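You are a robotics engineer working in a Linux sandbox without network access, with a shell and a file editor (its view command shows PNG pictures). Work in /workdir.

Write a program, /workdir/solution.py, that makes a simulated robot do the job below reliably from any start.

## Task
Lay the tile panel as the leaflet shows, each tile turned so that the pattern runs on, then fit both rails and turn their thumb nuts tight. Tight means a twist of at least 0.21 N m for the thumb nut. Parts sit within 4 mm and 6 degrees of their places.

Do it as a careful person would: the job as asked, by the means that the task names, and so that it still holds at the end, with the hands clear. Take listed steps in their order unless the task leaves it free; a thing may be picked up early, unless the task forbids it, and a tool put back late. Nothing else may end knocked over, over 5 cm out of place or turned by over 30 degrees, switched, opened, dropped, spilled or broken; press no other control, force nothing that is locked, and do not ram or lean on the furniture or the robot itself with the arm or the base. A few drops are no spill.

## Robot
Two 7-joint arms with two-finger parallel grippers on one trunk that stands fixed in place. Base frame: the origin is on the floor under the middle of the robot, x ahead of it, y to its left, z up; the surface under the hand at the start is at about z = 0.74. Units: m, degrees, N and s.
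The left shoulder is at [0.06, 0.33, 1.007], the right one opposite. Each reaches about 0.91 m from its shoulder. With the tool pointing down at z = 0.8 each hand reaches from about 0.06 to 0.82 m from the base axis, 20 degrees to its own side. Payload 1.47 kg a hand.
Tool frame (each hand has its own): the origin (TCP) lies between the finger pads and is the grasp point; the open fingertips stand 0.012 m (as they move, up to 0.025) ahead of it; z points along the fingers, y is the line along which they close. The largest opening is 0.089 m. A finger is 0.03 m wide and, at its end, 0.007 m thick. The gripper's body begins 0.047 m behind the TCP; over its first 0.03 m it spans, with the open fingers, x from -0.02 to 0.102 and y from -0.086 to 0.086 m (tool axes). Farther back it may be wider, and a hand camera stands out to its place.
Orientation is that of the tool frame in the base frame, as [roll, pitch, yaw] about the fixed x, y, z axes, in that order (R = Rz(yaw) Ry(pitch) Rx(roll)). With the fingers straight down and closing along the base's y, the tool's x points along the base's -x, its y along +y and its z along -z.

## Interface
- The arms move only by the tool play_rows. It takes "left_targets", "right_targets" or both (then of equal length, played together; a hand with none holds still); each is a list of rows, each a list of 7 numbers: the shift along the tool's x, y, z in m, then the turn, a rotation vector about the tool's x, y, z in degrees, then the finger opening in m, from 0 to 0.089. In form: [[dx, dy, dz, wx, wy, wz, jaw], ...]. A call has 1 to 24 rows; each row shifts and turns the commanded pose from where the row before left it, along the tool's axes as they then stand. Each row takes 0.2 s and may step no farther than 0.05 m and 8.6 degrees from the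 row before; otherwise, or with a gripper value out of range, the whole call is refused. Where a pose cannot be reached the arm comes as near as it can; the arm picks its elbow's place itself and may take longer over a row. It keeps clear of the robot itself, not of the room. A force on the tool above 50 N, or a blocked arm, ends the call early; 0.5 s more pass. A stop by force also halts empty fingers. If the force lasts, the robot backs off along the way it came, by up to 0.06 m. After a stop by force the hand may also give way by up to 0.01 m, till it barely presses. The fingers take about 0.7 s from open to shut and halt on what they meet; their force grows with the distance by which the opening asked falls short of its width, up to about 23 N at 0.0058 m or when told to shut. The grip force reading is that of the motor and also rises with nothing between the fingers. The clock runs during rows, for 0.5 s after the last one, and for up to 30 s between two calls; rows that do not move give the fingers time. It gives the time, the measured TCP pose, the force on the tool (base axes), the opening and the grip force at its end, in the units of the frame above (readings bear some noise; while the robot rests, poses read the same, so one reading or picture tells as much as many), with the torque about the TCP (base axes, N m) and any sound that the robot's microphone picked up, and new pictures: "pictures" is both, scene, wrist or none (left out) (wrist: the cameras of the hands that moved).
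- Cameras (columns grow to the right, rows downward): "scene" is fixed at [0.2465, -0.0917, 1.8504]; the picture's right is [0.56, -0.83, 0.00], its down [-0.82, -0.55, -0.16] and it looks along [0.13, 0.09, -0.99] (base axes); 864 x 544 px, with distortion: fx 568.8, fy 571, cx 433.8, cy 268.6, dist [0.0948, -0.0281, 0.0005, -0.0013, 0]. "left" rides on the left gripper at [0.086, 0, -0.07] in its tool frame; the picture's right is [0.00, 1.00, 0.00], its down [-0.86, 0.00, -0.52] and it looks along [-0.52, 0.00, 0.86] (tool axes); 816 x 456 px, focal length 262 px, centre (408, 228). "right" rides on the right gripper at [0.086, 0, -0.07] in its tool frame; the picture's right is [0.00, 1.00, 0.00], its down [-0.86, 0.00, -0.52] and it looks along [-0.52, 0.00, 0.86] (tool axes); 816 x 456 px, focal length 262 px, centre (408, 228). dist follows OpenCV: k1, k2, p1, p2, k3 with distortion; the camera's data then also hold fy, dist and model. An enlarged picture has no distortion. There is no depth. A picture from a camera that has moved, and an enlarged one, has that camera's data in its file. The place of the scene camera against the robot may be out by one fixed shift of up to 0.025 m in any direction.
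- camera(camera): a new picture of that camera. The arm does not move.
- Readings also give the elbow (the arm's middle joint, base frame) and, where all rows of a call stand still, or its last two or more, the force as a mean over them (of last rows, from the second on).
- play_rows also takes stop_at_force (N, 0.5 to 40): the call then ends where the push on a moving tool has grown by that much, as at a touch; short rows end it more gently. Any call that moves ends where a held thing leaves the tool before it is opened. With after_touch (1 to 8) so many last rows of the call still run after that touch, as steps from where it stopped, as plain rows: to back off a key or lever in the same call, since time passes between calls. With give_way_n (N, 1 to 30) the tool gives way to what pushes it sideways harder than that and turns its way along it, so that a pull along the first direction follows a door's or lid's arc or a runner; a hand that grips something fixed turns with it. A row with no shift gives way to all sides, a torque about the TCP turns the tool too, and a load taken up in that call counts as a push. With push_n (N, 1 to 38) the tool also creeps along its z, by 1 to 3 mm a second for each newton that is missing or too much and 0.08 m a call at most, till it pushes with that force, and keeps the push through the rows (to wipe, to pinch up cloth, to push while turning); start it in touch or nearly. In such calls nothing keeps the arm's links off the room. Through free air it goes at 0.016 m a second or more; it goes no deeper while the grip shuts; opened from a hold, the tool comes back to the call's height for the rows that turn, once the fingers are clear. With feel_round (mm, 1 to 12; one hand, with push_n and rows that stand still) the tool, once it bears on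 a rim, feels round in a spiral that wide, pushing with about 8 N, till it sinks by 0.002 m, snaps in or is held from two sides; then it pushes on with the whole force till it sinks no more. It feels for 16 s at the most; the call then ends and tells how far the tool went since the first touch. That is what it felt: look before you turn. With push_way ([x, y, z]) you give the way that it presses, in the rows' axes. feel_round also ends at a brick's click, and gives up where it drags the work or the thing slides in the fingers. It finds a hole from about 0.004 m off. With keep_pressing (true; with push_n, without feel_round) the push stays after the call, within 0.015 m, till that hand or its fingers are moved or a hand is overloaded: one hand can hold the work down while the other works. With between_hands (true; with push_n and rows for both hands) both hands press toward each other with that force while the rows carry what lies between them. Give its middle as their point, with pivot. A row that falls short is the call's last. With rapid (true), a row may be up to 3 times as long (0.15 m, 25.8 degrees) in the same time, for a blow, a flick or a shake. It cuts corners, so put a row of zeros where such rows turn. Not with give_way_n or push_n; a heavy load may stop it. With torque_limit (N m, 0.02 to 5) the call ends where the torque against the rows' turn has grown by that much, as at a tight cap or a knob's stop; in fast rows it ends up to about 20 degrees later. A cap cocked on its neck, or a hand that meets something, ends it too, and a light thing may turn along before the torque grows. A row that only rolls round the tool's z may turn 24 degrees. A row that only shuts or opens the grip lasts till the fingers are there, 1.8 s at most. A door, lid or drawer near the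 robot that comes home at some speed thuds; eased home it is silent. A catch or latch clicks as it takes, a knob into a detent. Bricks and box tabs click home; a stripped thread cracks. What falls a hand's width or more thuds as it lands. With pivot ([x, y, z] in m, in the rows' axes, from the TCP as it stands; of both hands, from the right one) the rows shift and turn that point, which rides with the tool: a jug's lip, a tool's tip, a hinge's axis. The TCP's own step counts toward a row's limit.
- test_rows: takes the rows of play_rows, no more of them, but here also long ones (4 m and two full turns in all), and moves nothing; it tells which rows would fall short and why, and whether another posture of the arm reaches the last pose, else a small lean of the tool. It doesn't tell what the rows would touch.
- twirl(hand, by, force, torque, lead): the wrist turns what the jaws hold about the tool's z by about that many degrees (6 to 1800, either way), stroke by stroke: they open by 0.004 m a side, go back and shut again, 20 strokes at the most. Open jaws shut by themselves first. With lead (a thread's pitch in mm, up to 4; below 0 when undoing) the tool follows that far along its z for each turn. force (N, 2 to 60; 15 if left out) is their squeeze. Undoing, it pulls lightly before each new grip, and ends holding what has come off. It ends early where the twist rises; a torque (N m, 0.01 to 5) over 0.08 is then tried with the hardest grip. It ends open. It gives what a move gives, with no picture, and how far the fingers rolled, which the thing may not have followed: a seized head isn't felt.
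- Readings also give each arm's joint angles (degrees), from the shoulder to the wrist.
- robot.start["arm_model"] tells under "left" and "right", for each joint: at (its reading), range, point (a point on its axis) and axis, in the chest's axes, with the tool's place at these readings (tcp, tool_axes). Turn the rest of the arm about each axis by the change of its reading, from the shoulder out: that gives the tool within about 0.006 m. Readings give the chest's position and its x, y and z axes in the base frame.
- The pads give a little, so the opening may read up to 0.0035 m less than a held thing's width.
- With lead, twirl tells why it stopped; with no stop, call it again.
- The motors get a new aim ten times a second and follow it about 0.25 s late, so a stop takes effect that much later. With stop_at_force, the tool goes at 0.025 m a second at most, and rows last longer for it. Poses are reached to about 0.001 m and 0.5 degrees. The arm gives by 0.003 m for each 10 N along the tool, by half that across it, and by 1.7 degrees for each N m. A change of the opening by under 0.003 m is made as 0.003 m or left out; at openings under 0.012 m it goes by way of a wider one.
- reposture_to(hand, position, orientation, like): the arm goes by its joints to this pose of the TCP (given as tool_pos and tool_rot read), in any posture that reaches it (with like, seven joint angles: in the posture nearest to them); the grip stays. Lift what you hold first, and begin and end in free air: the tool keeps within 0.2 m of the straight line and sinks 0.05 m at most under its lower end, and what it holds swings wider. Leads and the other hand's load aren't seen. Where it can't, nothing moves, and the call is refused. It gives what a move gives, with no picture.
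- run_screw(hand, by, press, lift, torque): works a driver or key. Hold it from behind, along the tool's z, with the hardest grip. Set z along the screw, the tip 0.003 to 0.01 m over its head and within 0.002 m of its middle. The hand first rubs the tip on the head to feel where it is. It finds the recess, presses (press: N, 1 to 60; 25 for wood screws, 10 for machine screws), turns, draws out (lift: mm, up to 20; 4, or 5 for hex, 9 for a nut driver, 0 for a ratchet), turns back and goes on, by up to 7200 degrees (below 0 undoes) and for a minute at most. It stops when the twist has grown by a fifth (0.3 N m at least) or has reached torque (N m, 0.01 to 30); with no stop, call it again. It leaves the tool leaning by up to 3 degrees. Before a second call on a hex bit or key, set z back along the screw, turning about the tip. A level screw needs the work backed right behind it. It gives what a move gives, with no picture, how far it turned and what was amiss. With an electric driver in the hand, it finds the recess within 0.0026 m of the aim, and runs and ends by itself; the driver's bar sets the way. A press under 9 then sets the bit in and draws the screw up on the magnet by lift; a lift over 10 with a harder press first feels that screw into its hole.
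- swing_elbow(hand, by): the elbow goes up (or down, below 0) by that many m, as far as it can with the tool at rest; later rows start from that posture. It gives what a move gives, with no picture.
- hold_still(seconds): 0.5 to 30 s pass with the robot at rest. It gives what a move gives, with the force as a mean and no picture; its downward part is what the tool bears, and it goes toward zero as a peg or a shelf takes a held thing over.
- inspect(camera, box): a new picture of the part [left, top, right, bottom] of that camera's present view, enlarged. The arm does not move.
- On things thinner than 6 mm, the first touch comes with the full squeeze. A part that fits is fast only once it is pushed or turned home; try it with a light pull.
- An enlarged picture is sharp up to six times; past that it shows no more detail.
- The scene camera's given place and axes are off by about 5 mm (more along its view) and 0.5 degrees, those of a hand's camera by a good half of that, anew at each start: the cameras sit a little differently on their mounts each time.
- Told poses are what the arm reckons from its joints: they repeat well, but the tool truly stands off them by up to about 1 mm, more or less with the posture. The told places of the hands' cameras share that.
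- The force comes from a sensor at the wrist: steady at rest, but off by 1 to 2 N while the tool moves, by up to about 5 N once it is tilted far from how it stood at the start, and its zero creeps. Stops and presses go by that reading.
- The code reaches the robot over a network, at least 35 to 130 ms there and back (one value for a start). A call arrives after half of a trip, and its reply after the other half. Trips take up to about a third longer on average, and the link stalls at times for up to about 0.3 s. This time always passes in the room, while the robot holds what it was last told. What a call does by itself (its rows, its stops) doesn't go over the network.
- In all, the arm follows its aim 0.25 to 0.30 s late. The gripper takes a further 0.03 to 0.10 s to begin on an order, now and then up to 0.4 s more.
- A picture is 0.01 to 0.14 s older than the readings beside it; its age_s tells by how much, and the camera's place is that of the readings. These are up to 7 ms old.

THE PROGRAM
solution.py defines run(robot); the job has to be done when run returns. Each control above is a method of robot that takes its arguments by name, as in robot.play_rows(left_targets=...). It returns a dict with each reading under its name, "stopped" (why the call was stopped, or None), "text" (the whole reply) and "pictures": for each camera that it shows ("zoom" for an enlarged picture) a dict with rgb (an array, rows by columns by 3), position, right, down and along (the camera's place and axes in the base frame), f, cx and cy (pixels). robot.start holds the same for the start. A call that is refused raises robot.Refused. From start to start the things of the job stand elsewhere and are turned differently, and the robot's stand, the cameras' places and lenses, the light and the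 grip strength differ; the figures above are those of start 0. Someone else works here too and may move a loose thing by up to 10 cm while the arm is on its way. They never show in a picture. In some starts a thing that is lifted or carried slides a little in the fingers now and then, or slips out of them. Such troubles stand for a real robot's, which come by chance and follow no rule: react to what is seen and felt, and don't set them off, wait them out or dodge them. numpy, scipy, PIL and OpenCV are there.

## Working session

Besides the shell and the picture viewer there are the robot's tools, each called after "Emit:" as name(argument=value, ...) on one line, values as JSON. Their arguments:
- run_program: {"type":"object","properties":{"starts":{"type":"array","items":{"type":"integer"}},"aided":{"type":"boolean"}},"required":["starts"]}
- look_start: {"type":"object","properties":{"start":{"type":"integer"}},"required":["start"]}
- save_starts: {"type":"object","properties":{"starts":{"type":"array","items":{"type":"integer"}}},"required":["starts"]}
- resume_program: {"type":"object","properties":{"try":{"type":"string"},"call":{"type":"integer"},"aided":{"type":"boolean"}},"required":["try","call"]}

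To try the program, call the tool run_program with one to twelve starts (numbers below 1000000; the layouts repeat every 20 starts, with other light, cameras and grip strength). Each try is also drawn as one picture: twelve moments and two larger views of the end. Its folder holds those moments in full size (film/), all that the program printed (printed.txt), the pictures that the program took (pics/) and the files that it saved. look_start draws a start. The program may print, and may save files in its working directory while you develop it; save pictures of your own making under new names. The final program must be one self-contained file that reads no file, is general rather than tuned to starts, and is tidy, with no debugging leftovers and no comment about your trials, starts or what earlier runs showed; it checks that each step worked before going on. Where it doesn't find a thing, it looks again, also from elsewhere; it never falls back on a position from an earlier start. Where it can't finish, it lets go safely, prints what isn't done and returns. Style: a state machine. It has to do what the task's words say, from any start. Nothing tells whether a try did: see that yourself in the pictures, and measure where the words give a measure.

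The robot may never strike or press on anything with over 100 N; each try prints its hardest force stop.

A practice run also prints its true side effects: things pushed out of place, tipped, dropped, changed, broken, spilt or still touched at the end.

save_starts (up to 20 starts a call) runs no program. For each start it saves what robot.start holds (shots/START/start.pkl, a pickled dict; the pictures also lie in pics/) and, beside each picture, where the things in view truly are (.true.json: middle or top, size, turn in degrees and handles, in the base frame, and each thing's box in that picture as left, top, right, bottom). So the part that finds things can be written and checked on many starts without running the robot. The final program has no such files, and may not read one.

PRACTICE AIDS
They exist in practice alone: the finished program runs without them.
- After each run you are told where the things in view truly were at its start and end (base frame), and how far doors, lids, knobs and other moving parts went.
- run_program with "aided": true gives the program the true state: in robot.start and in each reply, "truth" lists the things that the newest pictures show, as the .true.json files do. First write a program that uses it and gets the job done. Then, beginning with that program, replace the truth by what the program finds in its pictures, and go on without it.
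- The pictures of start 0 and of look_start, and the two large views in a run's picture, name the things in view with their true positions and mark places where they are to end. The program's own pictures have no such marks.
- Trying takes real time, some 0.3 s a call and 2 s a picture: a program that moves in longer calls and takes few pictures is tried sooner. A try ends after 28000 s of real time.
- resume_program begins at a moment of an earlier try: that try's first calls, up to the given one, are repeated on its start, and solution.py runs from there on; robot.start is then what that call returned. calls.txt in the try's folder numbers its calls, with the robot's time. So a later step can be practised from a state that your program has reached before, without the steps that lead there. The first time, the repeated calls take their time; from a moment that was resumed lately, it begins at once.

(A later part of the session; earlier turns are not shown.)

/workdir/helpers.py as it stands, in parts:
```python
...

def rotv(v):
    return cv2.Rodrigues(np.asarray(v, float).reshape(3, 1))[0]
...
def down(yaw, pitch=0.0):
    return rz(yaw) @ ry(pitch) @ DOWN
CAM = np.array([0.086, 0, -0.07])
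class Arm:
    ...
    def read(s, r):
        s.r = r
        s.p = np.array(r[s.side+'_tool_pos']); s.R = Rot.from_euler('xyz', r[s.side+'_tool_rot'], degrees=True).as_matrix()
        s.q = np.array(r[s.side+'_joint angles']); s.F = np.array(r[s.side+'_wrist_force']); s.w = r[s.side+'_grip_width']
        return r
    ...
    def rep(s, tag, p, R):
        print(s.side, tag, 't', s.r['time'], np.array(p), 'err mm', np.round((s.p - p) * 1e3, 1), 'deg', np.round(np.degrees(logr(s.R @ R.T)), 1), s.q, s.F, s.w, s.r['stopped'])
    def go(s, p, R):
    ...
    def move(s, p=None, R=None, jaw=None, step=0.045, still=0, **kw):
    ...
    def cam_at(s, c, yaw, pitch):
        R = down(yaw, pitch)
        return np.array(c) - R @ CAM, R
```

```bash
cd /workdir; python3 - <<'EOF'
s=open('helpers.py').read()
s=s.replace("def rotv(v):","LOG=open('log.txt','w')\ndef print(*a):\n    LOG.write(' '.join(str(x) for x in a)+'\\n'); LOG.flush()\nSHOTS=[]\ndef rotv(v):",1)
s+='''    def shot(s, box=None, tag=''):
        r = s.robot.camera(camera=s.side) if box is None else s.robot.inspect(camera=s.side, box=box)
        pic = r['pictures'][s.side if box is None else 'zoom']
        SHOTS.append(dict(pic=pic, p=s.p, R=s.R, side=s.side, truth=r.get('truth'), tag=tag, w=s.w))
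        pickle.dump(SHOTS, open('shots.pkl','wb'))
        return r
'''
open('helpers.py','w').write(s)
EOF
cat helpers.py > solution.py; cat >> solution.py <<'EOF'

def run(robot):
    L, R = Arm(robot,'left'), Arm(robot,'right')
    L.go([0.25,0.62,1.05], down(160))
    R.go([0.25,-0.62,1.05], down(-160))
    robot.camera(camera='scene')
    for A, sg in ((L,1),(R,-1)):
        for c in ([0.52,sg*0.42,1.14],[0.52,sg*0.05,1.14]):
            A.go(*A.cam_at(c,180,18))
            A.shot()
            A.shot([158,0,658,280])
        A.go([0.25,sg*0.62,1.05], down(sg*160))
EOF
```

```text
(no output)
```

Emit:
run_program(starts=[0], aided=true)

```text
start 0: the program ran to its end; ended at 22 s after 17 calls; force stops 0; side effects: none; picture: runs/005_start0/film.png
truly, at the start (base frame, m): little red tile middle [0.491, 0.3, 0.76], turned -70.0 degrees; little blue tile middle [0.618, 0.442, 0.755], turned -122.0 degrees; little blue tile middle [0.414, 0.176, 0.76], turned 161.0 degrees; little red tile middle [0.407, -0.204, 0.76], turned 1.0 degrees; little blue tile middle [0.406, -0.283, 0.76], turned -92.0 degrees; little orange tile middle [0.406, -0.371, 0.76], turned -91.0 degrees; little orange tile middle [0.488, 0.195, 0.76], turned -92.0 degrees; little blue tile middle [0.488, -0.283, 0.76], turned 88.0 degrees; little blue tile middle [0.57, 0.195, 0.76], turned -3.0 degrees; little orange tile middle [0.506, -0.382, 0.76], turned -179.0 degrees; little orange tile middle [0.562, -0.207, 0.76], turned 126.0 degrees; little blue tile middle [0.498, 0.444, 0.755], turned 114.0 degrees; little red tile middle [0.385, 0.296, 0.76], turned 11.0 degrees; little blue tile middle [0.569, 0.273, 0.76], turned -8.0 degrees; little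 blue tile middle [0.488, -0.195, 0.76], turned -90.0 degrees; little red tile middle [0.438, -0.442, 0.754], turned -93.0 degrees
truly, at the end (base frame, m): little red tile middle [0.491, 0.3, 0.76], turned -70.0 degrees; little blue tile middle [0.618, 0.442, 0.755], turned -122.0 degrees; little blue tile middle [0.414, 0.176, 0.76], turned 161.0 degrees; little red tile middle [0.407, -0.204, 0.76], turned 1.0 degrees; little blue tile middle [0.406, -0.283, 0.76], turned -92.0 degrees; little orange tile middle [0.406, -0.371, 0.76], turned -91.0 degrees; little orange tile middle [0.488, 0.195, 0.76], turned -92.0 degrees; little blue tile middle [0.488, -0.283, 0.76], turned 88.0 degrees; little blue tile middle [0.57, 0.195, 0.76], turned -3.0 degrees; little orange tile middle [0.506, -0.382, 0.76], turned -179.0 degrees; little orange tile middle [0.562, -0.207, 0.76], turned 126.0 degrees; little blue tile middle [0.498, 0.444, 0.755], turned 114.0 degrees; little red tile middle [0.385, 0.296, 0.76], turned 11.0 degrees; little blue tile middle [0.569, 0.273, 0.76], turned -8.0 degrees; little blue tile middle [0.488, -0.195, 0.76], turned -90.0 degrees; little red tile middle [0.438, -0.442, 0.754], turned -93.0 degrees
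```

```bash
cd /workdir; ls runs/005_start0; cat runs/005_start0/log.txt; python3 -c "
import pickle, numpy as np, cv2
S=pickle.load(open('runs/005_start0/shots.pkl','rb'))
seen=set()
for s in S:
    for t in s['truth'] or []:
        if 'tile' not in t['name'] and str(t) not in seen: print(t); seen.add(str(t))
im=[s['pic']['rgb'] for s in S]
cv2.imwrite('tmp/a.png',np.vstack([np.hstack([im[0],im[2]]),np.hstack([im[6],im[4]])])[...,::-1])
"
```

```text
calls.txt
film
film.png
log.txt
pics
printed.txt
shots.pkl
solution.py
left go [-57. -26.   0. 128.  -0.  78. -77.] 0.0000 t 3.4 [0.25 0.62 1.05] err mm [-0.2  0.2 -0.1] deg [ 0.1 -0.   0.1] [-57.9 -25.9   0.9 128.1   0.4  77.7 -77.1] [ 0.  -0.1  0.1] 0.0887 None
right go [-57. -26.  -0. 128.  -0.  78. -77.] 0.0000 t 6.3 [ 0.25 -0.62  1.05] err mm [-0.2  0.1  0.1] deg [-0.  -0.2 -0. ] [-58.1 -26.    0.9 128.2   0.6  77.6 -77.3] [ 0.2  0.  -0.2] 0.0887 None
left go [-15. -27.  -0. 135.   6.  55. -17.] 0.0000 t 8.4 [0.4598 0.42   1.0469] err mm [ 0.3  0.1 -0.2] deg [0.1 0.3 0.2] [-14.3 -26.8  -0.4 134.9   5.   54.8 -16.7] [0.1 0.2 0.4] 0.0887 None
left go [ 40.  -9.   0. 118. -14.  57.  46.] 0.0000 t 10.7 [0.4598 0.05   1.0469] err mm [ 0.2 -0.7  0. ] deg [ 0.   0.2 -0.1] [ 38.1  -9.    1.4 118.1 -13.   57.6  45.1] [0.1 0.1 0. ] 0.0887 None
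left go [-57. -26.   0. 128.  -0.  78. -77.] 0.0000 t 14.0 [0.25 0.62 1.05] err mm [0.  0.3 0.1] deg [-0.  -0.1  0.1] [-57.7 -25.8   0.7 128.    0.4  77.8 -77. ] [0.2 0.3 0.2] 0.0887 None
right go [-15. -27.  -0. 135.   6.  55. -17.] 0.0000 t 16.1 [ 0.4598 -0.42    1.0469] err mm [ 0.1  0.3 -0.2] deg [-0.1  0.2 -0. ] [-14.3 -26.9  -0.3 135.    5.2  54.8 -17. ] [0.1 0.1 0.2] 0.0887 None
right go [ 40.  -9.   0. 118. -14.  57.  46.] 0.0000 t 18.4 [ 0.4598 -0.05    1.0469] err mm [ 0.2  0.4 -0.2] deg [-0.1  0.2  0.1] [ 37.5  -8.9   2.  118.  -13.   57.8  45.1] [0.2 0.1 0.2] 0.0887 None
right go [-57. -26.  -0. 128.  -0.  78. -77.] 0.0000 t 21.9 [ 0.25 -0.62  1.05] err mm [-0.2  0.   0.2] deg [ 0.  -0.1 -0.1] [-57.7 -25.9   0.6 128.1   0.4  77.8 -77. ] [0.1 0.2 0.1] 0.0887 None
```

View /workdir/tmp/a.png

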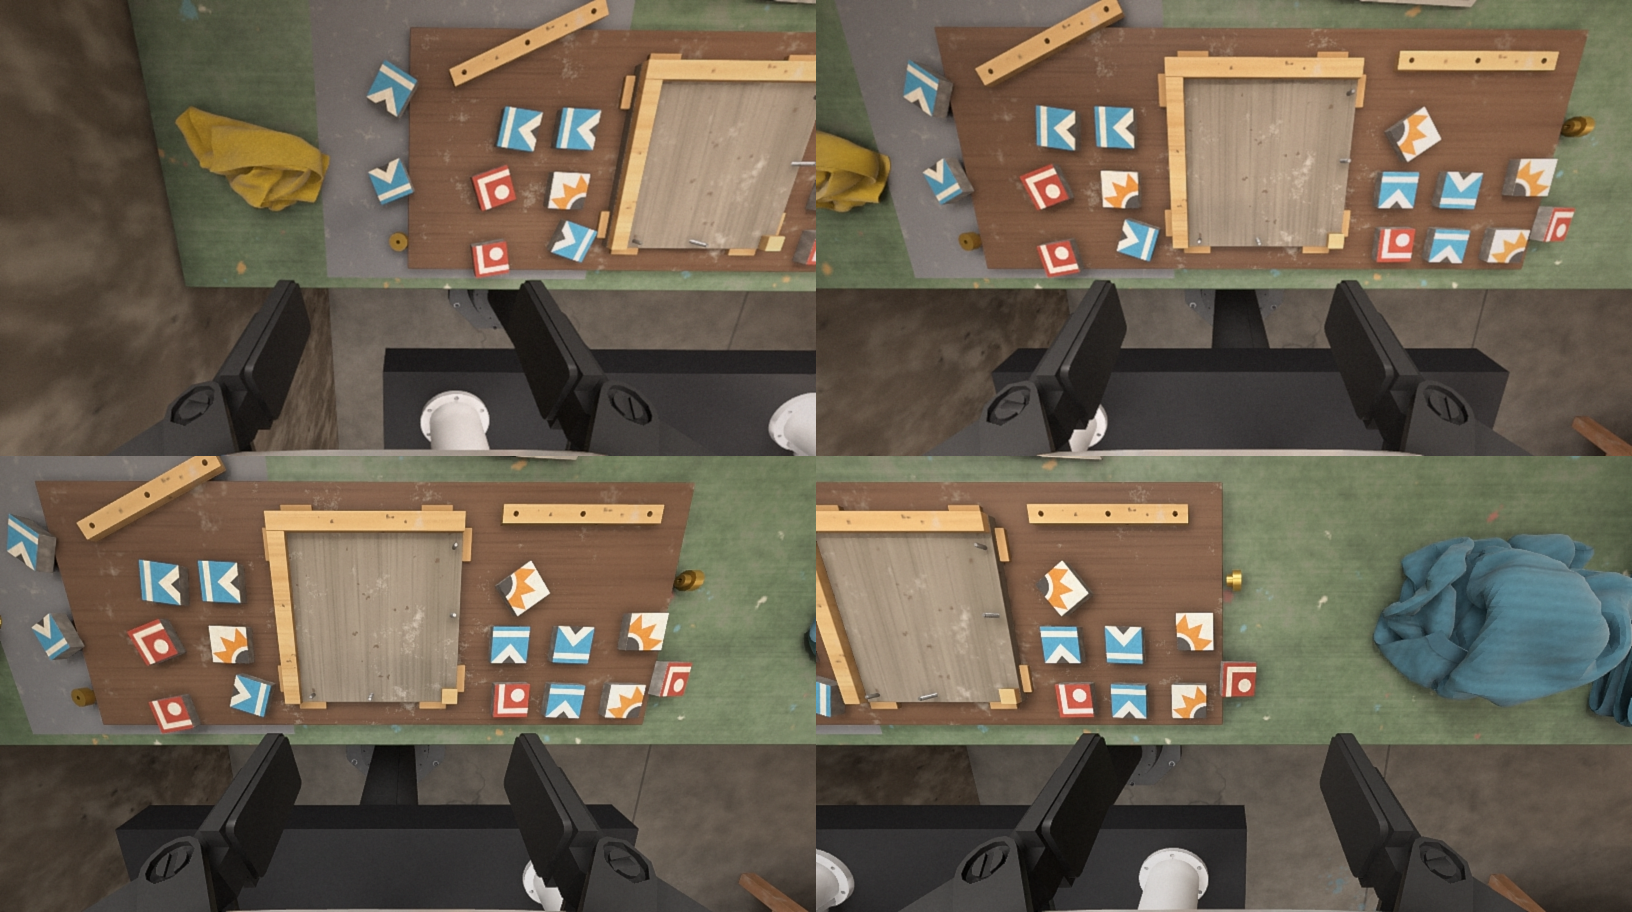

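```bash
cd /workdir; python3 -c "
import pickle
S=pickle.load(open('runs/005_start0/shots.pkl','rb'))
print([None if s['truth'] is None else len(s['truth']) for s in S])
"
cat >> helpers.py <<'EOF'
    def aim(s, target, yaw, pitch, dist, off=0.0):
        """camera looks at target, `off` degrees above the optical axis"""
        R = down(yaw, pitch)
        a = np.radians(31.14 - off)
        d = R @ np.array([-np.sin(a), 0, np.cos(a)])
        return np.array(target) - d * dist - R @ CAM, R
    def zoom_on(s, target, half, tag=''):
        c = s.R.T @ (np.array(target) - s.p) - CAM
        x, y, z = c[1], c @ [-0.856, 0, -0.517], c @ [-0.517, 0, 0.856]
        u, v, h = 408 + 262.4 * x / z, 228 + 262.4 * y / z, 262.4 * half / z
        box = [max(0, u - h * 1.79), max(0, v - h), min(816, u + h * 1.79), min(456, v + h)]
        return s.shot([int(b) for b in box], tag)
EOF
cat helpers.py > solution.py; cat >> solution.py <<'EOF'

def run(robot):
    L, R = Arm(robot,'left'), Arm(robot,'right')
    L.go([0.25,0.62,1.05], down(160))
    R.go([0.25,-0.62,1.05], down(-160))
    def look(A,t,yaw,pitch,dist,half,tag,off=15):
        A.go(*A.aim(t,yaw,pitch,dist,off)); A.zoom_on(t,half,tag)
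    nut=[0.57,-0.435,0.75]
    look(R,nut,180,16,0.16,0.025,'nutR')
    look(R,nut,180,-20,0.16,0.025,'nutR')
    look(R,nut,90,-10,0.16,0.025,'nutR')
    look(R,[0.645,-0.28,0.76],180,16,0.2,0.07,'rail')
    look(R,[0.645,-0.28,0.76],180,-10,0.2,0.07,'rail')
    look(R,[0.407,-0.204,0.768],180,16,0.17,0.035,'red')
    look(R,[0.406,-0.283,0.768],180,16,0.17,0.035,'blue')
    look(R,[0.406,-0.371,0.768],180,16,0.17,0.035,'orange')
    for yaw in (180,90,-90,0):
        R.go(*R.aim([0.52,0,0.76],yaw,10,0.28,15)); R.shot(tag='frame'); 
        for t in ([0.52,-0.11,0.77],[0.41,0.0,0.77]): R.zoom_on(t,0.07,'posts')
    look(R,[0.52,-0.11,0.77],90,-20,0.16,0.03,'stud')
    look(R,[0.61,-0.11,0.77],90,-20,0.16,0.03,'pin')
    look(R,[0.41,-0.11,0.77],90,-20,0.16,0.03,'block')
    R.go([0.25,-0.62,1.05], down(-160))
    nut=[0.405,0.44,0.75]
    look(L,nut,180,16,0.16,0.025,'nutL')
    look(L,nut,180,-20,0.16,0.025,'nutL')
    look(L,nut,90,-20,0.16,0.025,'nutL')
    look(L,[0.66,0.28,0.76],180,10,0.2,0.07,'railL')
EOF
```

```text
[16, 16, 16, 16, 16, 16, 16, 16]
```

Emit:
run_program(starts=[0], aided=true)

```text
start 0: the program ran to its end; ended at 56 s after 49 calls; force stops 0; side effects: none; picture: runs/006_start0/film.png
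truly, at the start (base frame, m): little red tile middle [0.491, 0.3, 0.76], turned -70.0 degrees; little blue tile middle [0.618, 0.442, 0.755], turned -122.0 degrees; little blue tile middle [0.414, 0.176, 0.76], turned 161.0 degrees; little red tile middle [0.407, -0.204, 0.76], turned 1.0 degrees; little blue tile middle [0.406, -0.283, 0.76], turned -92.0 degrees; little orange tile middle [0.406, -0.371, 0.76], turned -91.0 degrees; little orange tile middle [0.488, 0.195, 0.76], turned -92.0 degrees; little blue tile middle [0.488, -0.283, 0.76], turned 88.0 degrees; little blue tile middle [0.57, 0.195, 0.76], turned -3.0 degrees; little orange tile middle [0.506, -0.382, 0.76], turned -179.0 degrees; little orange tile middle [0.562, -0.207, 0.76], turned 126.0 degrees; little blue tile middle [0.498, 0.444, 0.755], turned 114.0 degrees; little red tile middle [0.385, 0.296, 0.76], turned 11.0 degrees; little blue tile middle [0.569, 0.273, 0.76], turned -8.0 degrees; little blue tile middle [0.488, -0.195, 0.76], turned -90.0 degrees; little red tile middle [0.438, -0.442, 0.754], turned -93.0 degrees
truly, at the end (base frame, m): little red tile middle [0.491, 0.3, 0.76], turned -70.0 degrees; little blue tile middle [0.618, 0.442, 0.755], turned -122.0 degrees; little blue tile middle [0.414, 0.176, 0.76], turned 161.0 degrees; little red tile middle [0.407, -0.204, 0.76], turned 1.0 degrees; little blue tile middle [0.406, -0.283, 0.76], turned -92.0 degrees; little orange tile middle [0.406, -0.371, 0.76], turned -91.0 degrees; little orange tile middle [0.488, 0.195, 0.76], turned -92.0 degrees; little blue tile middle [0.488, -0.283, 0.76], turned 88.0 degrees; little blue tile middle [0.57, 0.195, 0.76], turned -3.0 degrees; little orange tile middle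 [0.506, -0.382, 0.76], turned -179.0 degrees; little orange tile middle [0.562, -0.207, 0.76], turned 126.0 degrees; little blue tile middle [0.498, 0.444, 0.755], turned 114.0 degrees; little red tile middle [0.385, 0.296, 0.76], turned 11.0 degrees; little blue tile middle [0.569, 0.273, 0.76], turned -8.0 degrees; little blue tile middle [0.488, -0.195, 0.76], turned -90.0 degrees; little red tile middle [0.438, -0.442, 0.754], turned -93.0 degrees
```

```bash
cd /workdir; grep -i refus runs/006_start0/log.txt; python3 -c "
import pickle, numpy as np, cv2
S=pickle.load(open('runs/006_start0/shots.pkl','rb'))
seen=set()
for i,s in enumerate(S):
    print(i,s['tag'],len(s['truth']),round(s['pic']['f']),end='; ')
for s in S:
    for t in s['truth'] or []:
        if 'tile' not in t['name'][-4:] and str(t) not in seen: print(t); seen.add(str(t))
im=[s['pic']['rgb'] for s in S]
def mos(ids,name,c=2):
    cv2.imwrite(name,np.vstack([np.hstack([im[j] for j in ids[i:i+c]]) for i in range(0,len(ids),c)])[...,::-1])
mos([0,1,2,23,24,25],'tmp/a.png'); mos([3,4,5,6,7,26],'tmp/b.png'); mos([8,11,9,20,21,22],'tmp/c.png')
"
```

```text
0 nutR 16 1408; 1 nutR 16 1409; 2 nutR 16 1408; 3 rail 16 628; 4 rail 16 630; 5 red 16 1065; 6 blue 16 1068; 7 orange 16 1065; 8 frame 16 262; 9 posts 16 843; 10 posts 16 973; 11 frame 16 262; 12 posts 16 723; 13 posts 16 849; 14 frame 16 262; 15 posts 16 973; 16 posts 16 849; 17 frame 16 262; 18 posts 16 853; 19 posts 16 723; 20 stud 16 1170; 21 pin 16 1176; 22 block 16 1173; 23 nutL 16 1399; 24 nutL 16 1408; 25 nutL 16 1409; 26 railL 16 630; {'name': 'frame rail', 'centre': [0.653, -0.275, 0.757], 'size': [0.202, 0.021, 0.01], 'yaw': -90.0, 'tilt': 0, 'foot_top_z': [0.752, 0.762]}
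{'name': 'frame rail', 'centre': [0.673, 0.272, 0.757], 'size': [0.202, 0.021, 0.01], 'yaw': -66.0, 'tilt': 0, 'foot_top_z': [0.752, 0.762]}
{'name': 'thumb nut', 'centre': [0.575, -0.435, 0.753], 'size': [0.028, 0.028, 0.019], 'yaw': 1.0, 'tilt': 90, 'foot_top_z': [0.735, 0.771]}
```

View /workdir/tmp/a.png

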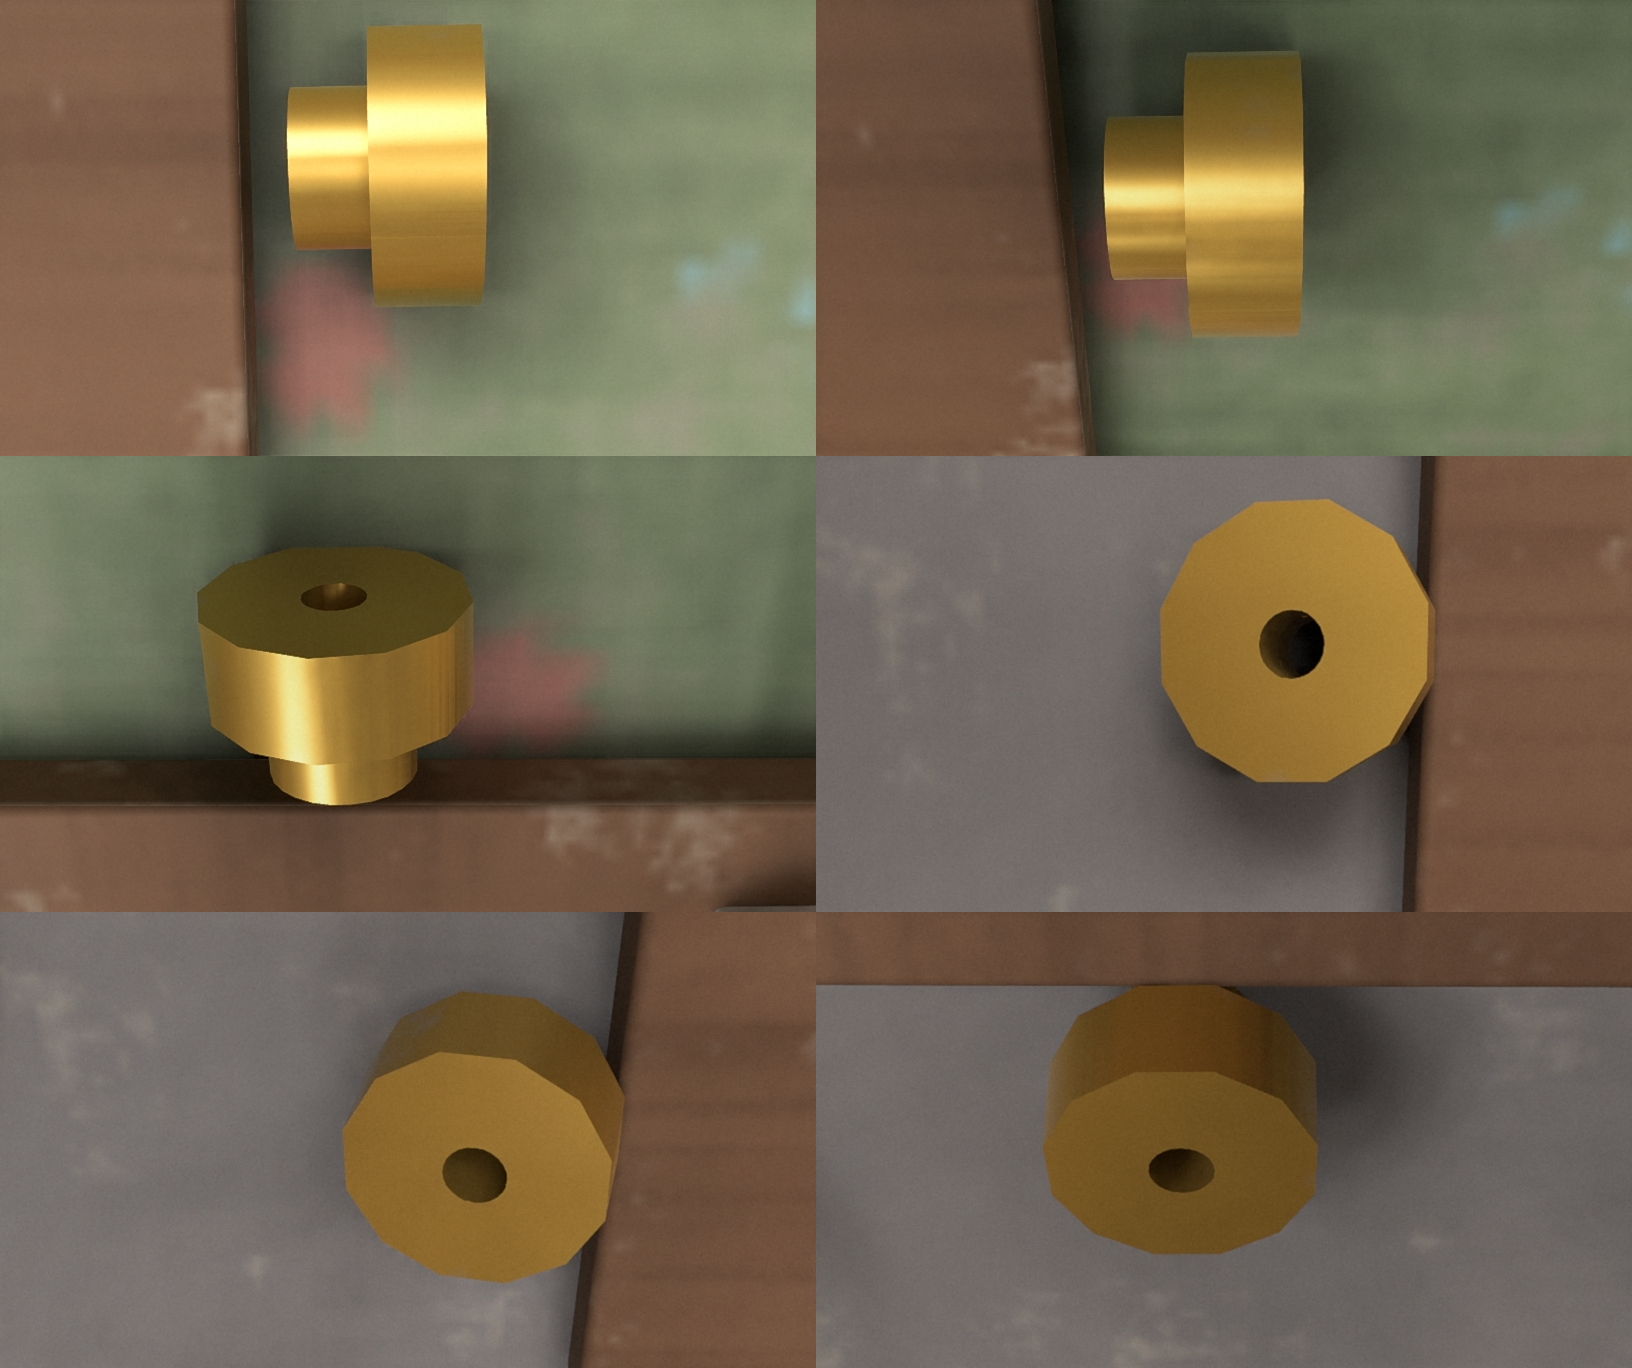

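View /workdir/tmp/b.png

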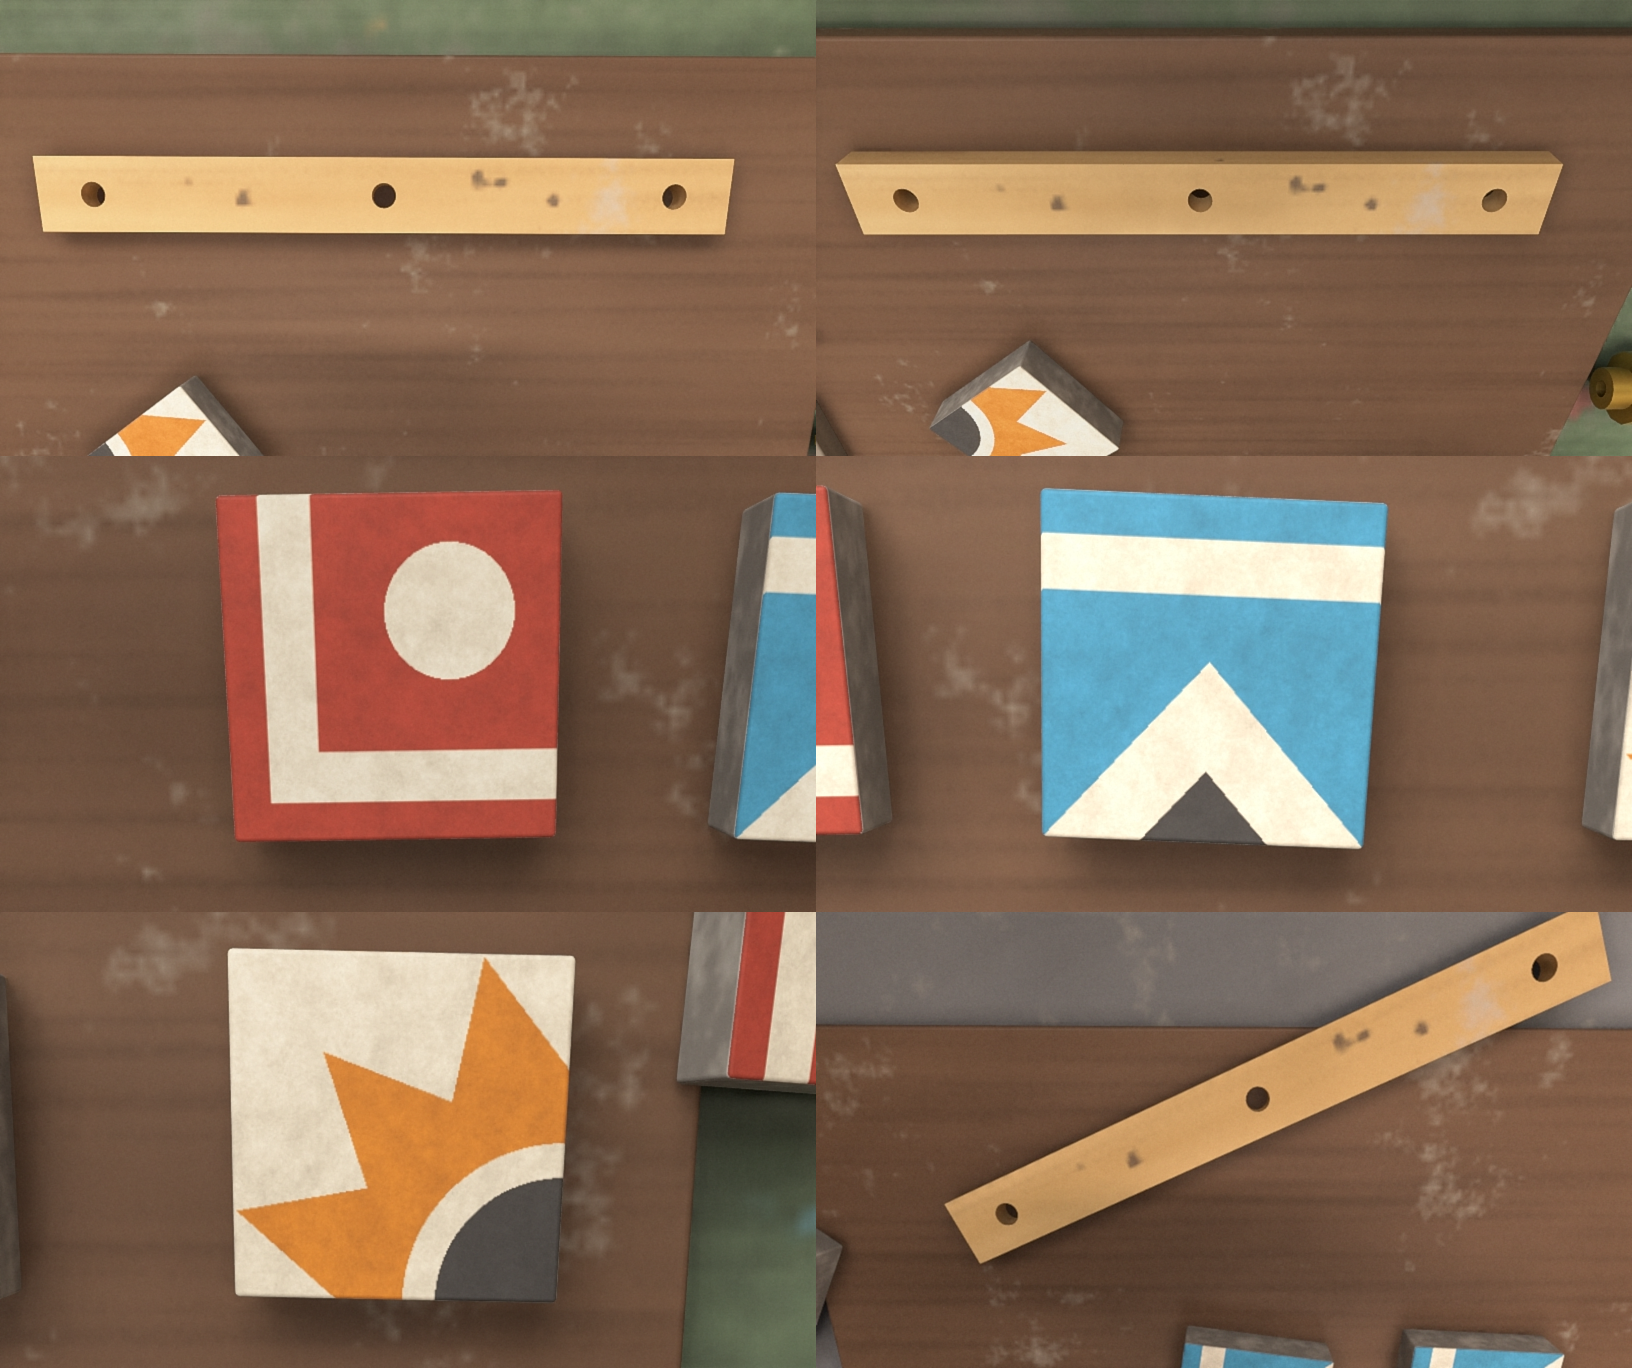

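View /workdir/tmp/c.png

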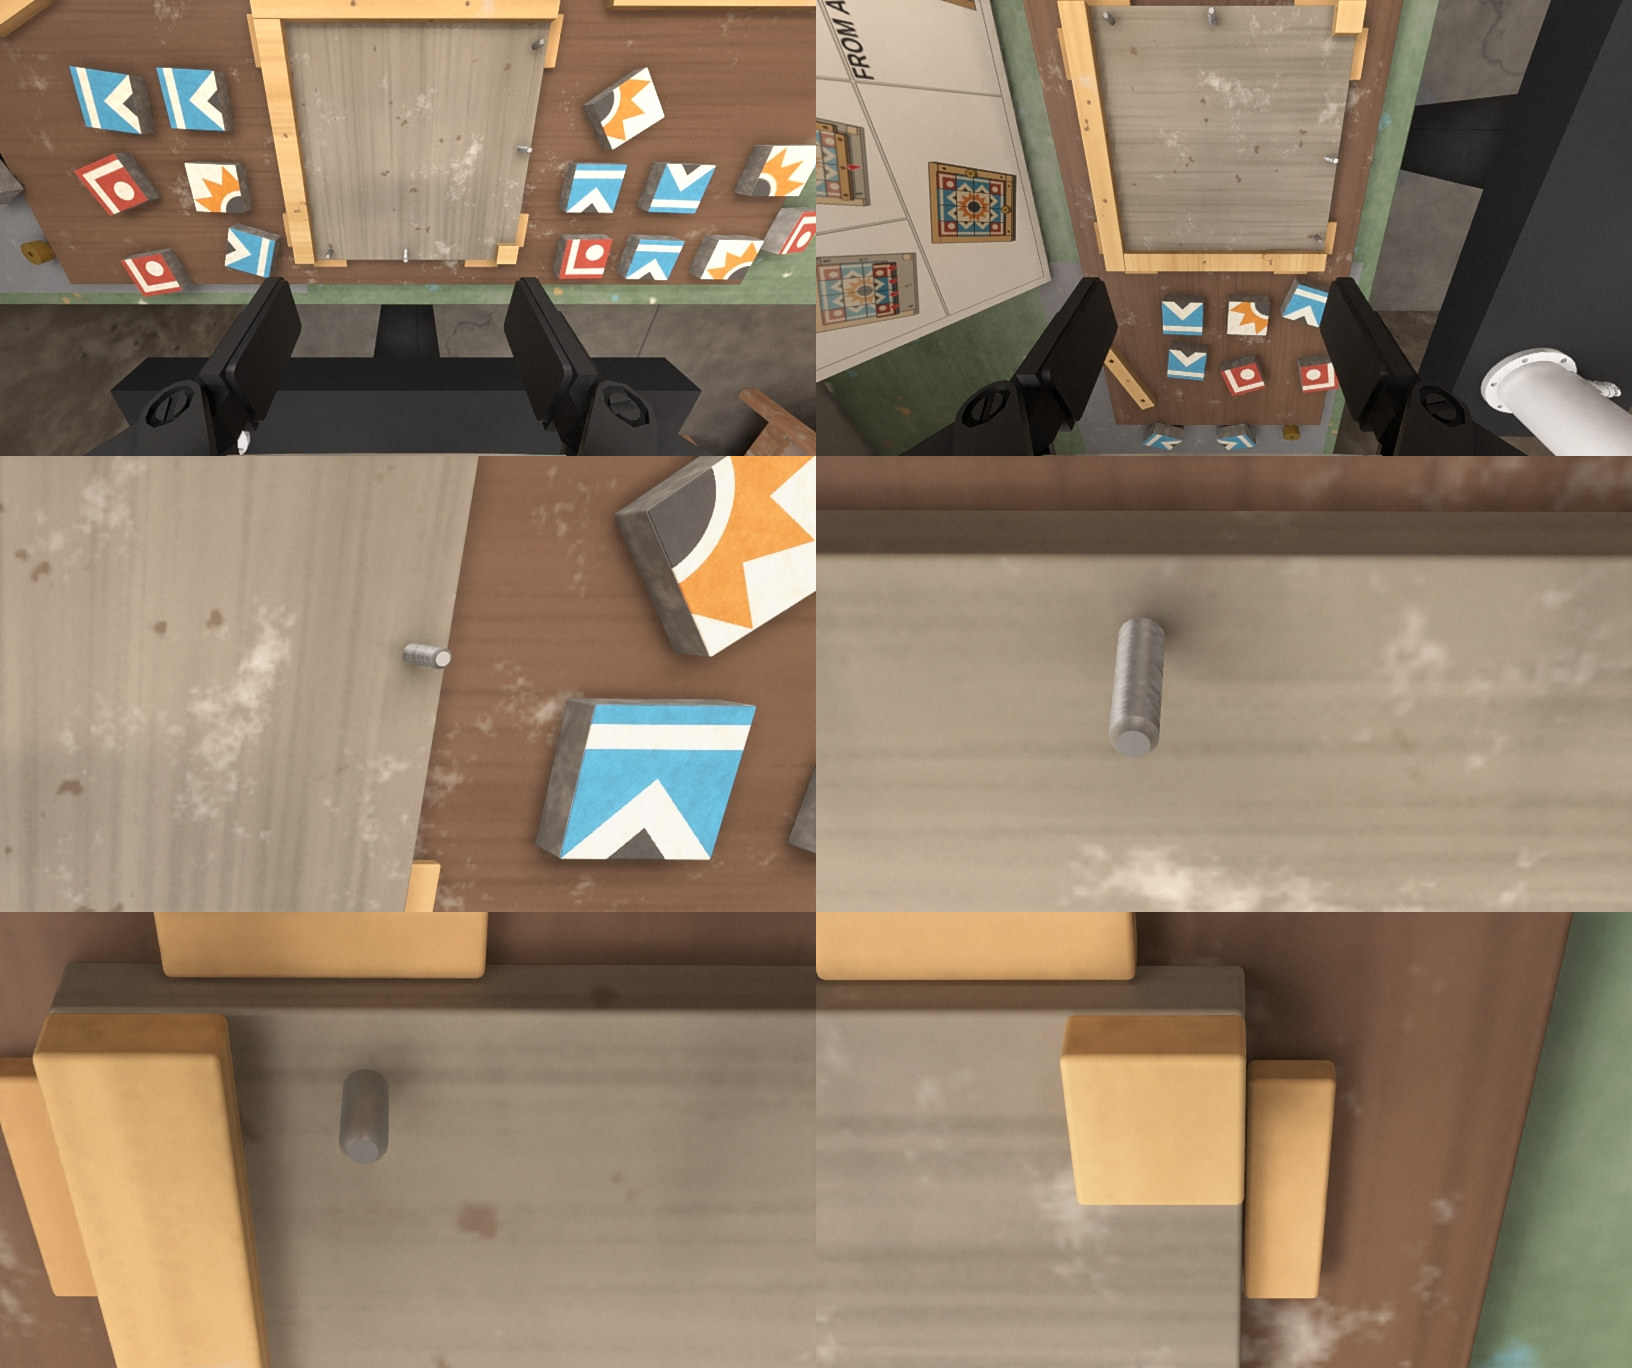

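```bash
cd /workdir; cat > tmp/m1.py <<'EOF'
import pickle, numpy as np, cv2
from scipy.optimize import least_squares
from scipy.ndimage import map_coordinates
S=pickle.load(open('runs/006_start0/shots.pkl','rb'))
def edge_corners(im, c):
    im=cv2.GaussianBlur(im.astype(np.float32),(0,0),0.8); c=np.array(c,float); L=[]
    for i in range(4):
        a,b=c[i],c[(i+1)%4]; d=(b-a)/np.linalg.norm(b-a); n=np.array([d[1],-d[0]]); pts=[]
        for t in np.linspace(.06,.94,60):
            s=np.arange(-5,5.01,.25); P=a+(b-a)*t+s[:,None]*n
            v=np.stack([map_coordinates(im[...,k],[P[:,1],P[:,0]],order=1) for k in range(3)],1)
            g=np.linalg.norm(np.gradient(v,axis=0),axis=1); pts.append(P[g.argmax()])
        vx,vy,x,y=cv2.fitLine(np.float32(pts),cv2.DIST_HUBER,0.5,.01,.01).ravel(); L.append(np.cross([x,y,1],[x+vx,y+vy,1]))
    out=[np.cross(L[i-1],L[i]) for i in range(4)]
    return np.float32([o[:2]/o[2] for o in out])
out=[]
for i,c in ((5,[(217,41),(561,35),(555,378),(236,383)]),(6,[(226,33),(571,48),(545,392),(227,379)]),(7,[(228,36),(575,45),(555,389),(235,383)])):
    im=S[i]['pic']['rgb']; c=edge_corners(im,c)
    H=cv2.getPerspectiveTransform(c,np.float32([(0,0),(500,0),(500,500),(0,500)])-0.5)
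    w=cv2.warpPerspective(im,H,(500,500),flags=cv2.INTER_CUBIC); out.append(w)
    g=w[...,2].astype(float) if i!=6 else w[...,0].astype(float)
    def cr(v,th=140): 
        k=np.nonzero((v[:-1]-th)*(v[1:]-th)<0)[0]; return np.round((k+.5+(th-v[k])/(v[k+1]-v[k]))/10,2)
    if i==5:
        m=(g>130).astype(np.uint8); n,l,st,ce=cv2.connectedComponentsWithStats(m); print('red',[(st[k],ce[k]+.5,np.sqrt(st[k,4]/np.pi)) for k in range(1,n) if st[k,4]>500], cr(g[30],130), cr(g[:,470],130))
    if i==6: print('blue',cr(g[:,250],165),cr(g[:,20],165),cr(g[300],165),cr(g[400],165),cr(g[470],165))
    if i==7:
        for a in (1,15,30,45,60,75,89):
            r=np.arange(0,600); print(a,cr(map_coordinates(g,[499.5-(r+.5)*np.sin(np.radians(a)),499.5-(r+.5)*np.cos(np.radians(a))],order=1,mode='nearest'),130))
        m=((w[...,0].astype(int)-w[...,2])>105).astype(np.uint8); c=max(cv2.findContours(m,cv2.RETR_EXTERNAL,cv2.CHAIN_APPROX_NONE)[0],key=len)
        p=499.5-cv2.approxPolyDP(c,4,True)[:,0]; print(np.c_[np.hypot(*p.T)/10,np.degrees(np.arctan2(p[:,1],p[:,0]))].round(1))
EOF
python3 tmp/m1.py
```

```text
red [(array([   59,     0,   440,   443, 61613], dtype=int32), array([196.58363495, 302.93881973]), np.float64(140.04294704640392)), (array([  241,    68,   193,   193, 29236], dtype=int32), array([337.58168012, 164.48642085]), np.float64(96.46817004830818))] [ 5.94 13.66] [36.5  44.11]
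blue [ 5.9  13.68 23.06 39.31] [ 5.88 13.67 47.89] [18.63 31.54] [ 9.27 24.31 25.91 40.94] [ 2.88 17.99 32.21 47.31]
1 [19.04 24.1  35.44]
15 [18.87 23.99 51.03]
30 [18.78 23.88 34.59]
45 [18.69 23.86 51.04]
60 [18.72 23.73 34.45]
75 [18.7  23.83 51.06]
89 [18.73 23.77 35.2 ]
[[50.9 75.2]
 [34.3 59.6]
 [51.  44.8]
 [34.1 29.4]
 [50.9 14.8]
 [34.6  0.2]
 [24.4  0.1]
 [24.2 14. ]
 [24.1 23.3]
 [24.  33.5]
 [24.  47. ]
 [23.9 66.5]
 [23.9 79.8]
 [24.1 89.6]
 [35.  89.3]]
```

```bash
cd /workdir; cat > tmp/m2.py <<'EOF'
import pickle, numpy as np, cv2
np.set_printoptions(precision=4, suppress=True, linewidth=160)
S=pickle.load(open('runs/006_start0/shots.pkl','rb'))
for i in (0,2,5,8,11,14,17,20,23,25,26):
    s=S[i]; p=s['pic']; print(s['side'], s['R'].T@(p['position']-s['p']), s['R'].T@p['along'], s['R'].T@p['right'], list(p.keys()) if i==0 else '')
im=[s['pic']['rgb'] for s in S]
def mos(ids,name,c=2):
    cv2.imwrite(name,np.vstack([np.hstack([im[j] for j in ids[i:i+c]]) for i in range(0,len(ids),c)])[...,::-1])
mos([14,17,15,16],'tmp/a.png')
EOF
python3 tmp/m2.py
```

```text
right [ 0.0858 -0.0005 -0.0702] [-0.5193 -0.0005  0.8546] [0.0006 1.     0.0009] ['position', 'right', 'down', 'along', 'f', 'cx', 'cy', 'age_s', 'rgb']
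right [ 0.0855  0.0002 -0.0702] [-0.5174  0.0021  0.8557] [ 0.0001  1.     -0.0022] 
right [ 0.0859 -0.0006 -0.0703] [-0.5197 -0.0019  0.8543] [-0.0009  1.      0.0017] 
right [ 0.0862 -0.0004 -0.0705] [-0.5192 -0.001   0.8546] [-0.0007  1.      0.0009] 
right [ 0.0855  0.0005 -0.0702] [-0.5187  0.0026  0.855 ] [ 0.0006  1.     -0.0026] 
right [ 0.0872 -0.0003 -0.0703] [-0.5165 -0.0026  0.8562] [-0.0017  1.      0.0018] 
right [ 0.0865  0.0005 -0.0703] [-0.5157 -0.0001  0.8568] [-0.0014  1.     -0.0007] 
right [ 0.0857  0.0004 -0.0699] [-0.5187  0.0009  0.855 ] [-0.0017  1.     -0.0021] 
left [ 0.085   0.0003 -0.0702] [-0.5185 -0.0013  0.8551] [-0.      1.      0.0015] 
left [ 0.0866  0.0012 -0.07  ] [-0.5181  0.0019  0.8554] [-0.0003  1.     -0.0025] 
left [ 0.0844  0.0002 -0.0702] [-0.5196 -0.0005  0.8544] [0.0002 1.     0.0008] 
```

View /workdir/tmp/a.png

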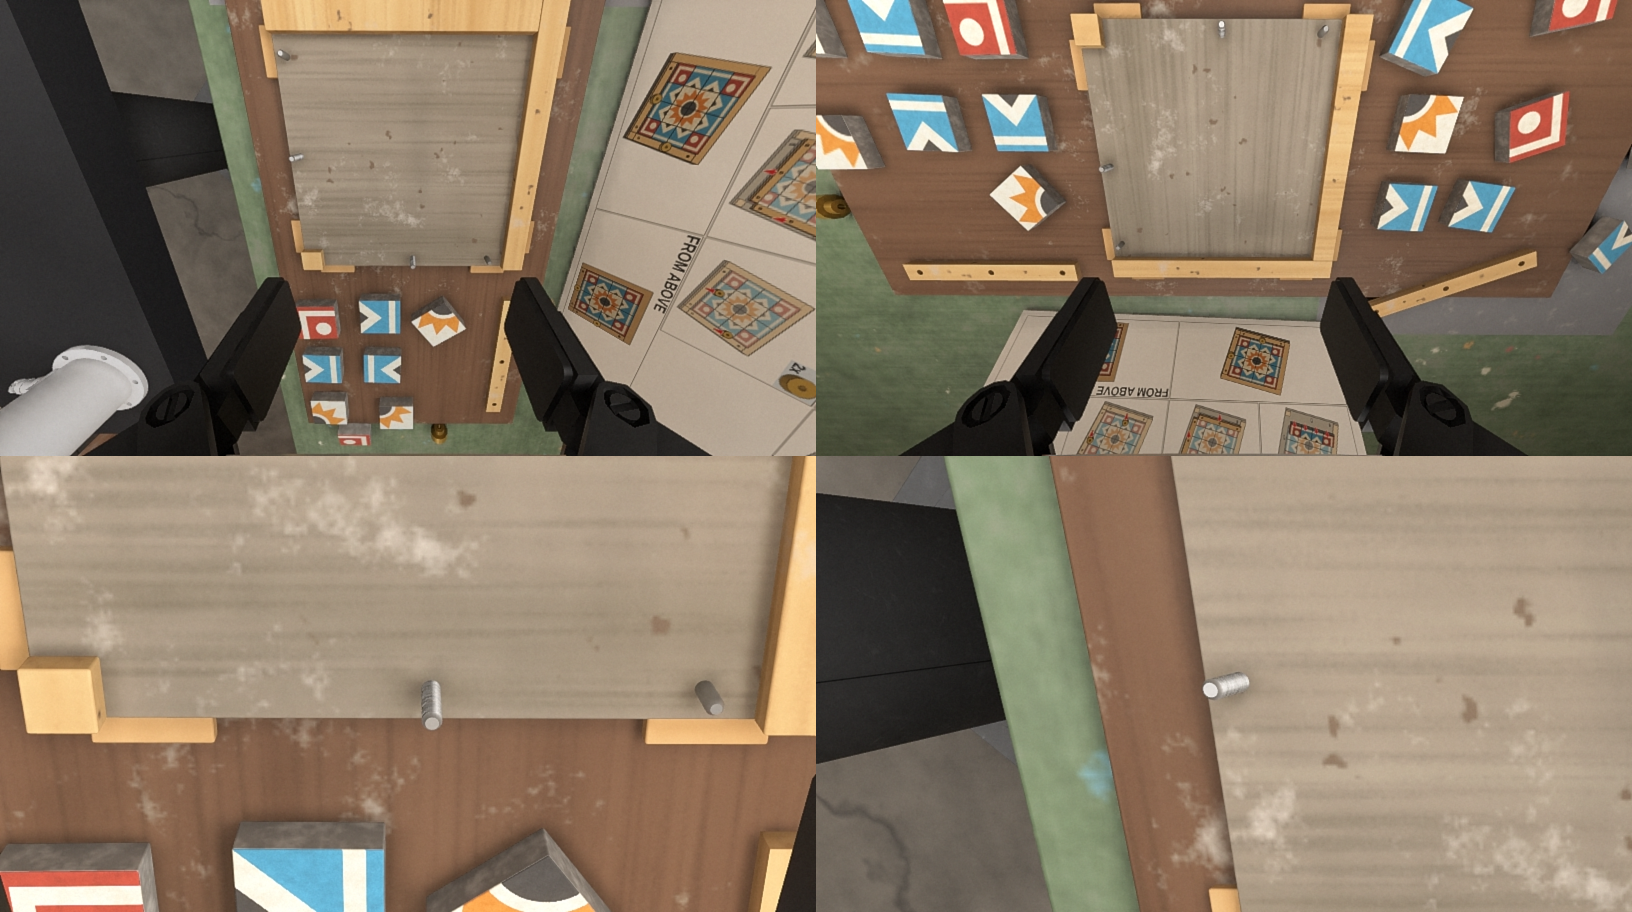

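```bash
cd /workdir; cat >> helpers.py <<'EOF'
    def rest(s, t=0.5):
        s.read(s.robot.hold_still(seconds=t))
EOF
cat helpers.py > solution.py; cat >> solution.py <<'EOF'

def run(robot):
    L, R = Arm(robot,'left'), Arm(robot,'right')
    L.go([0.3,0.55,1.05], down(160))
    p=np.array([0.52,0,0.85])
    R.go(p, down(180))
    for i in range(4):
        R.rest(); R.rep('rest',p,down(180))
    for i in range(3): R.move(p,down(180))
    R.shot(tag='open')
    print('small')
    for i in range(3): R.move(R.p+[0.0003,0,0])
    R.move(p,down(180),jaw=0.05,still=3); R.shot(tag='w50')
    R.move(p,down(180),jaw=0.027,still=3); R.shot(tag='w27')
    R.move(p,down(180),jaw=0.0,still=3); R.shot(tag='w0')
    def touch(xy,z0,z1,jaw,tag,step=0.001):
        print('== touch',tag)
        R.move([*xy,z0],down(180),jaw=jaw,still=3)
        r=R.move([*xy,z1],down(180),step=step,stop_at_force=3)
        print(r['text'].split('\n')[0], '|', r['text'].split('\n')[-1])
        R.rest(); R.rep('rest',R.p,R.R)
        R.move([*xy,0.84],down(180))
    for jaw in (0,0.021,0.027,0.05,0.07,0.089): touch([0.52,0],0.795,0.772,jaw,'plate %g'%jaw)
    touch([0.52,0],0.80,0.772,0,'plate fast',0.004)
    touch([0.632,0],0.806,0.78,0,'far rail')
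    touch([0.52,-0.113],0.825,0.79,0,'stud',0.0015)
    touch([0.605,-0.113],0.82,0.79,0,'pin',0.0015)
    touch([0.565,-0.3],0.783,0.76,0,'board')
    R.move([0.565,-0.3,0.9],jaw=0.089)
    for yaw,pitch,dist in ((180,16,0.33),(90,10,0.3),(-90,10,0.3),(0,5,0.33),(180,-10,0.3),(135,0,0.3)):
        R.go(*R.aim([0.52,0,0.76],yaw,pitch,dist,15)); R.rest(1.0); R.shot([130,0,686,310],tag='frame')
        for t in ([0.52,-0.11,0.77],[0.41,0.0,0.77]): R.zoom_on(t,0.07,'posts')
EOF
```

```text
(no output)
```

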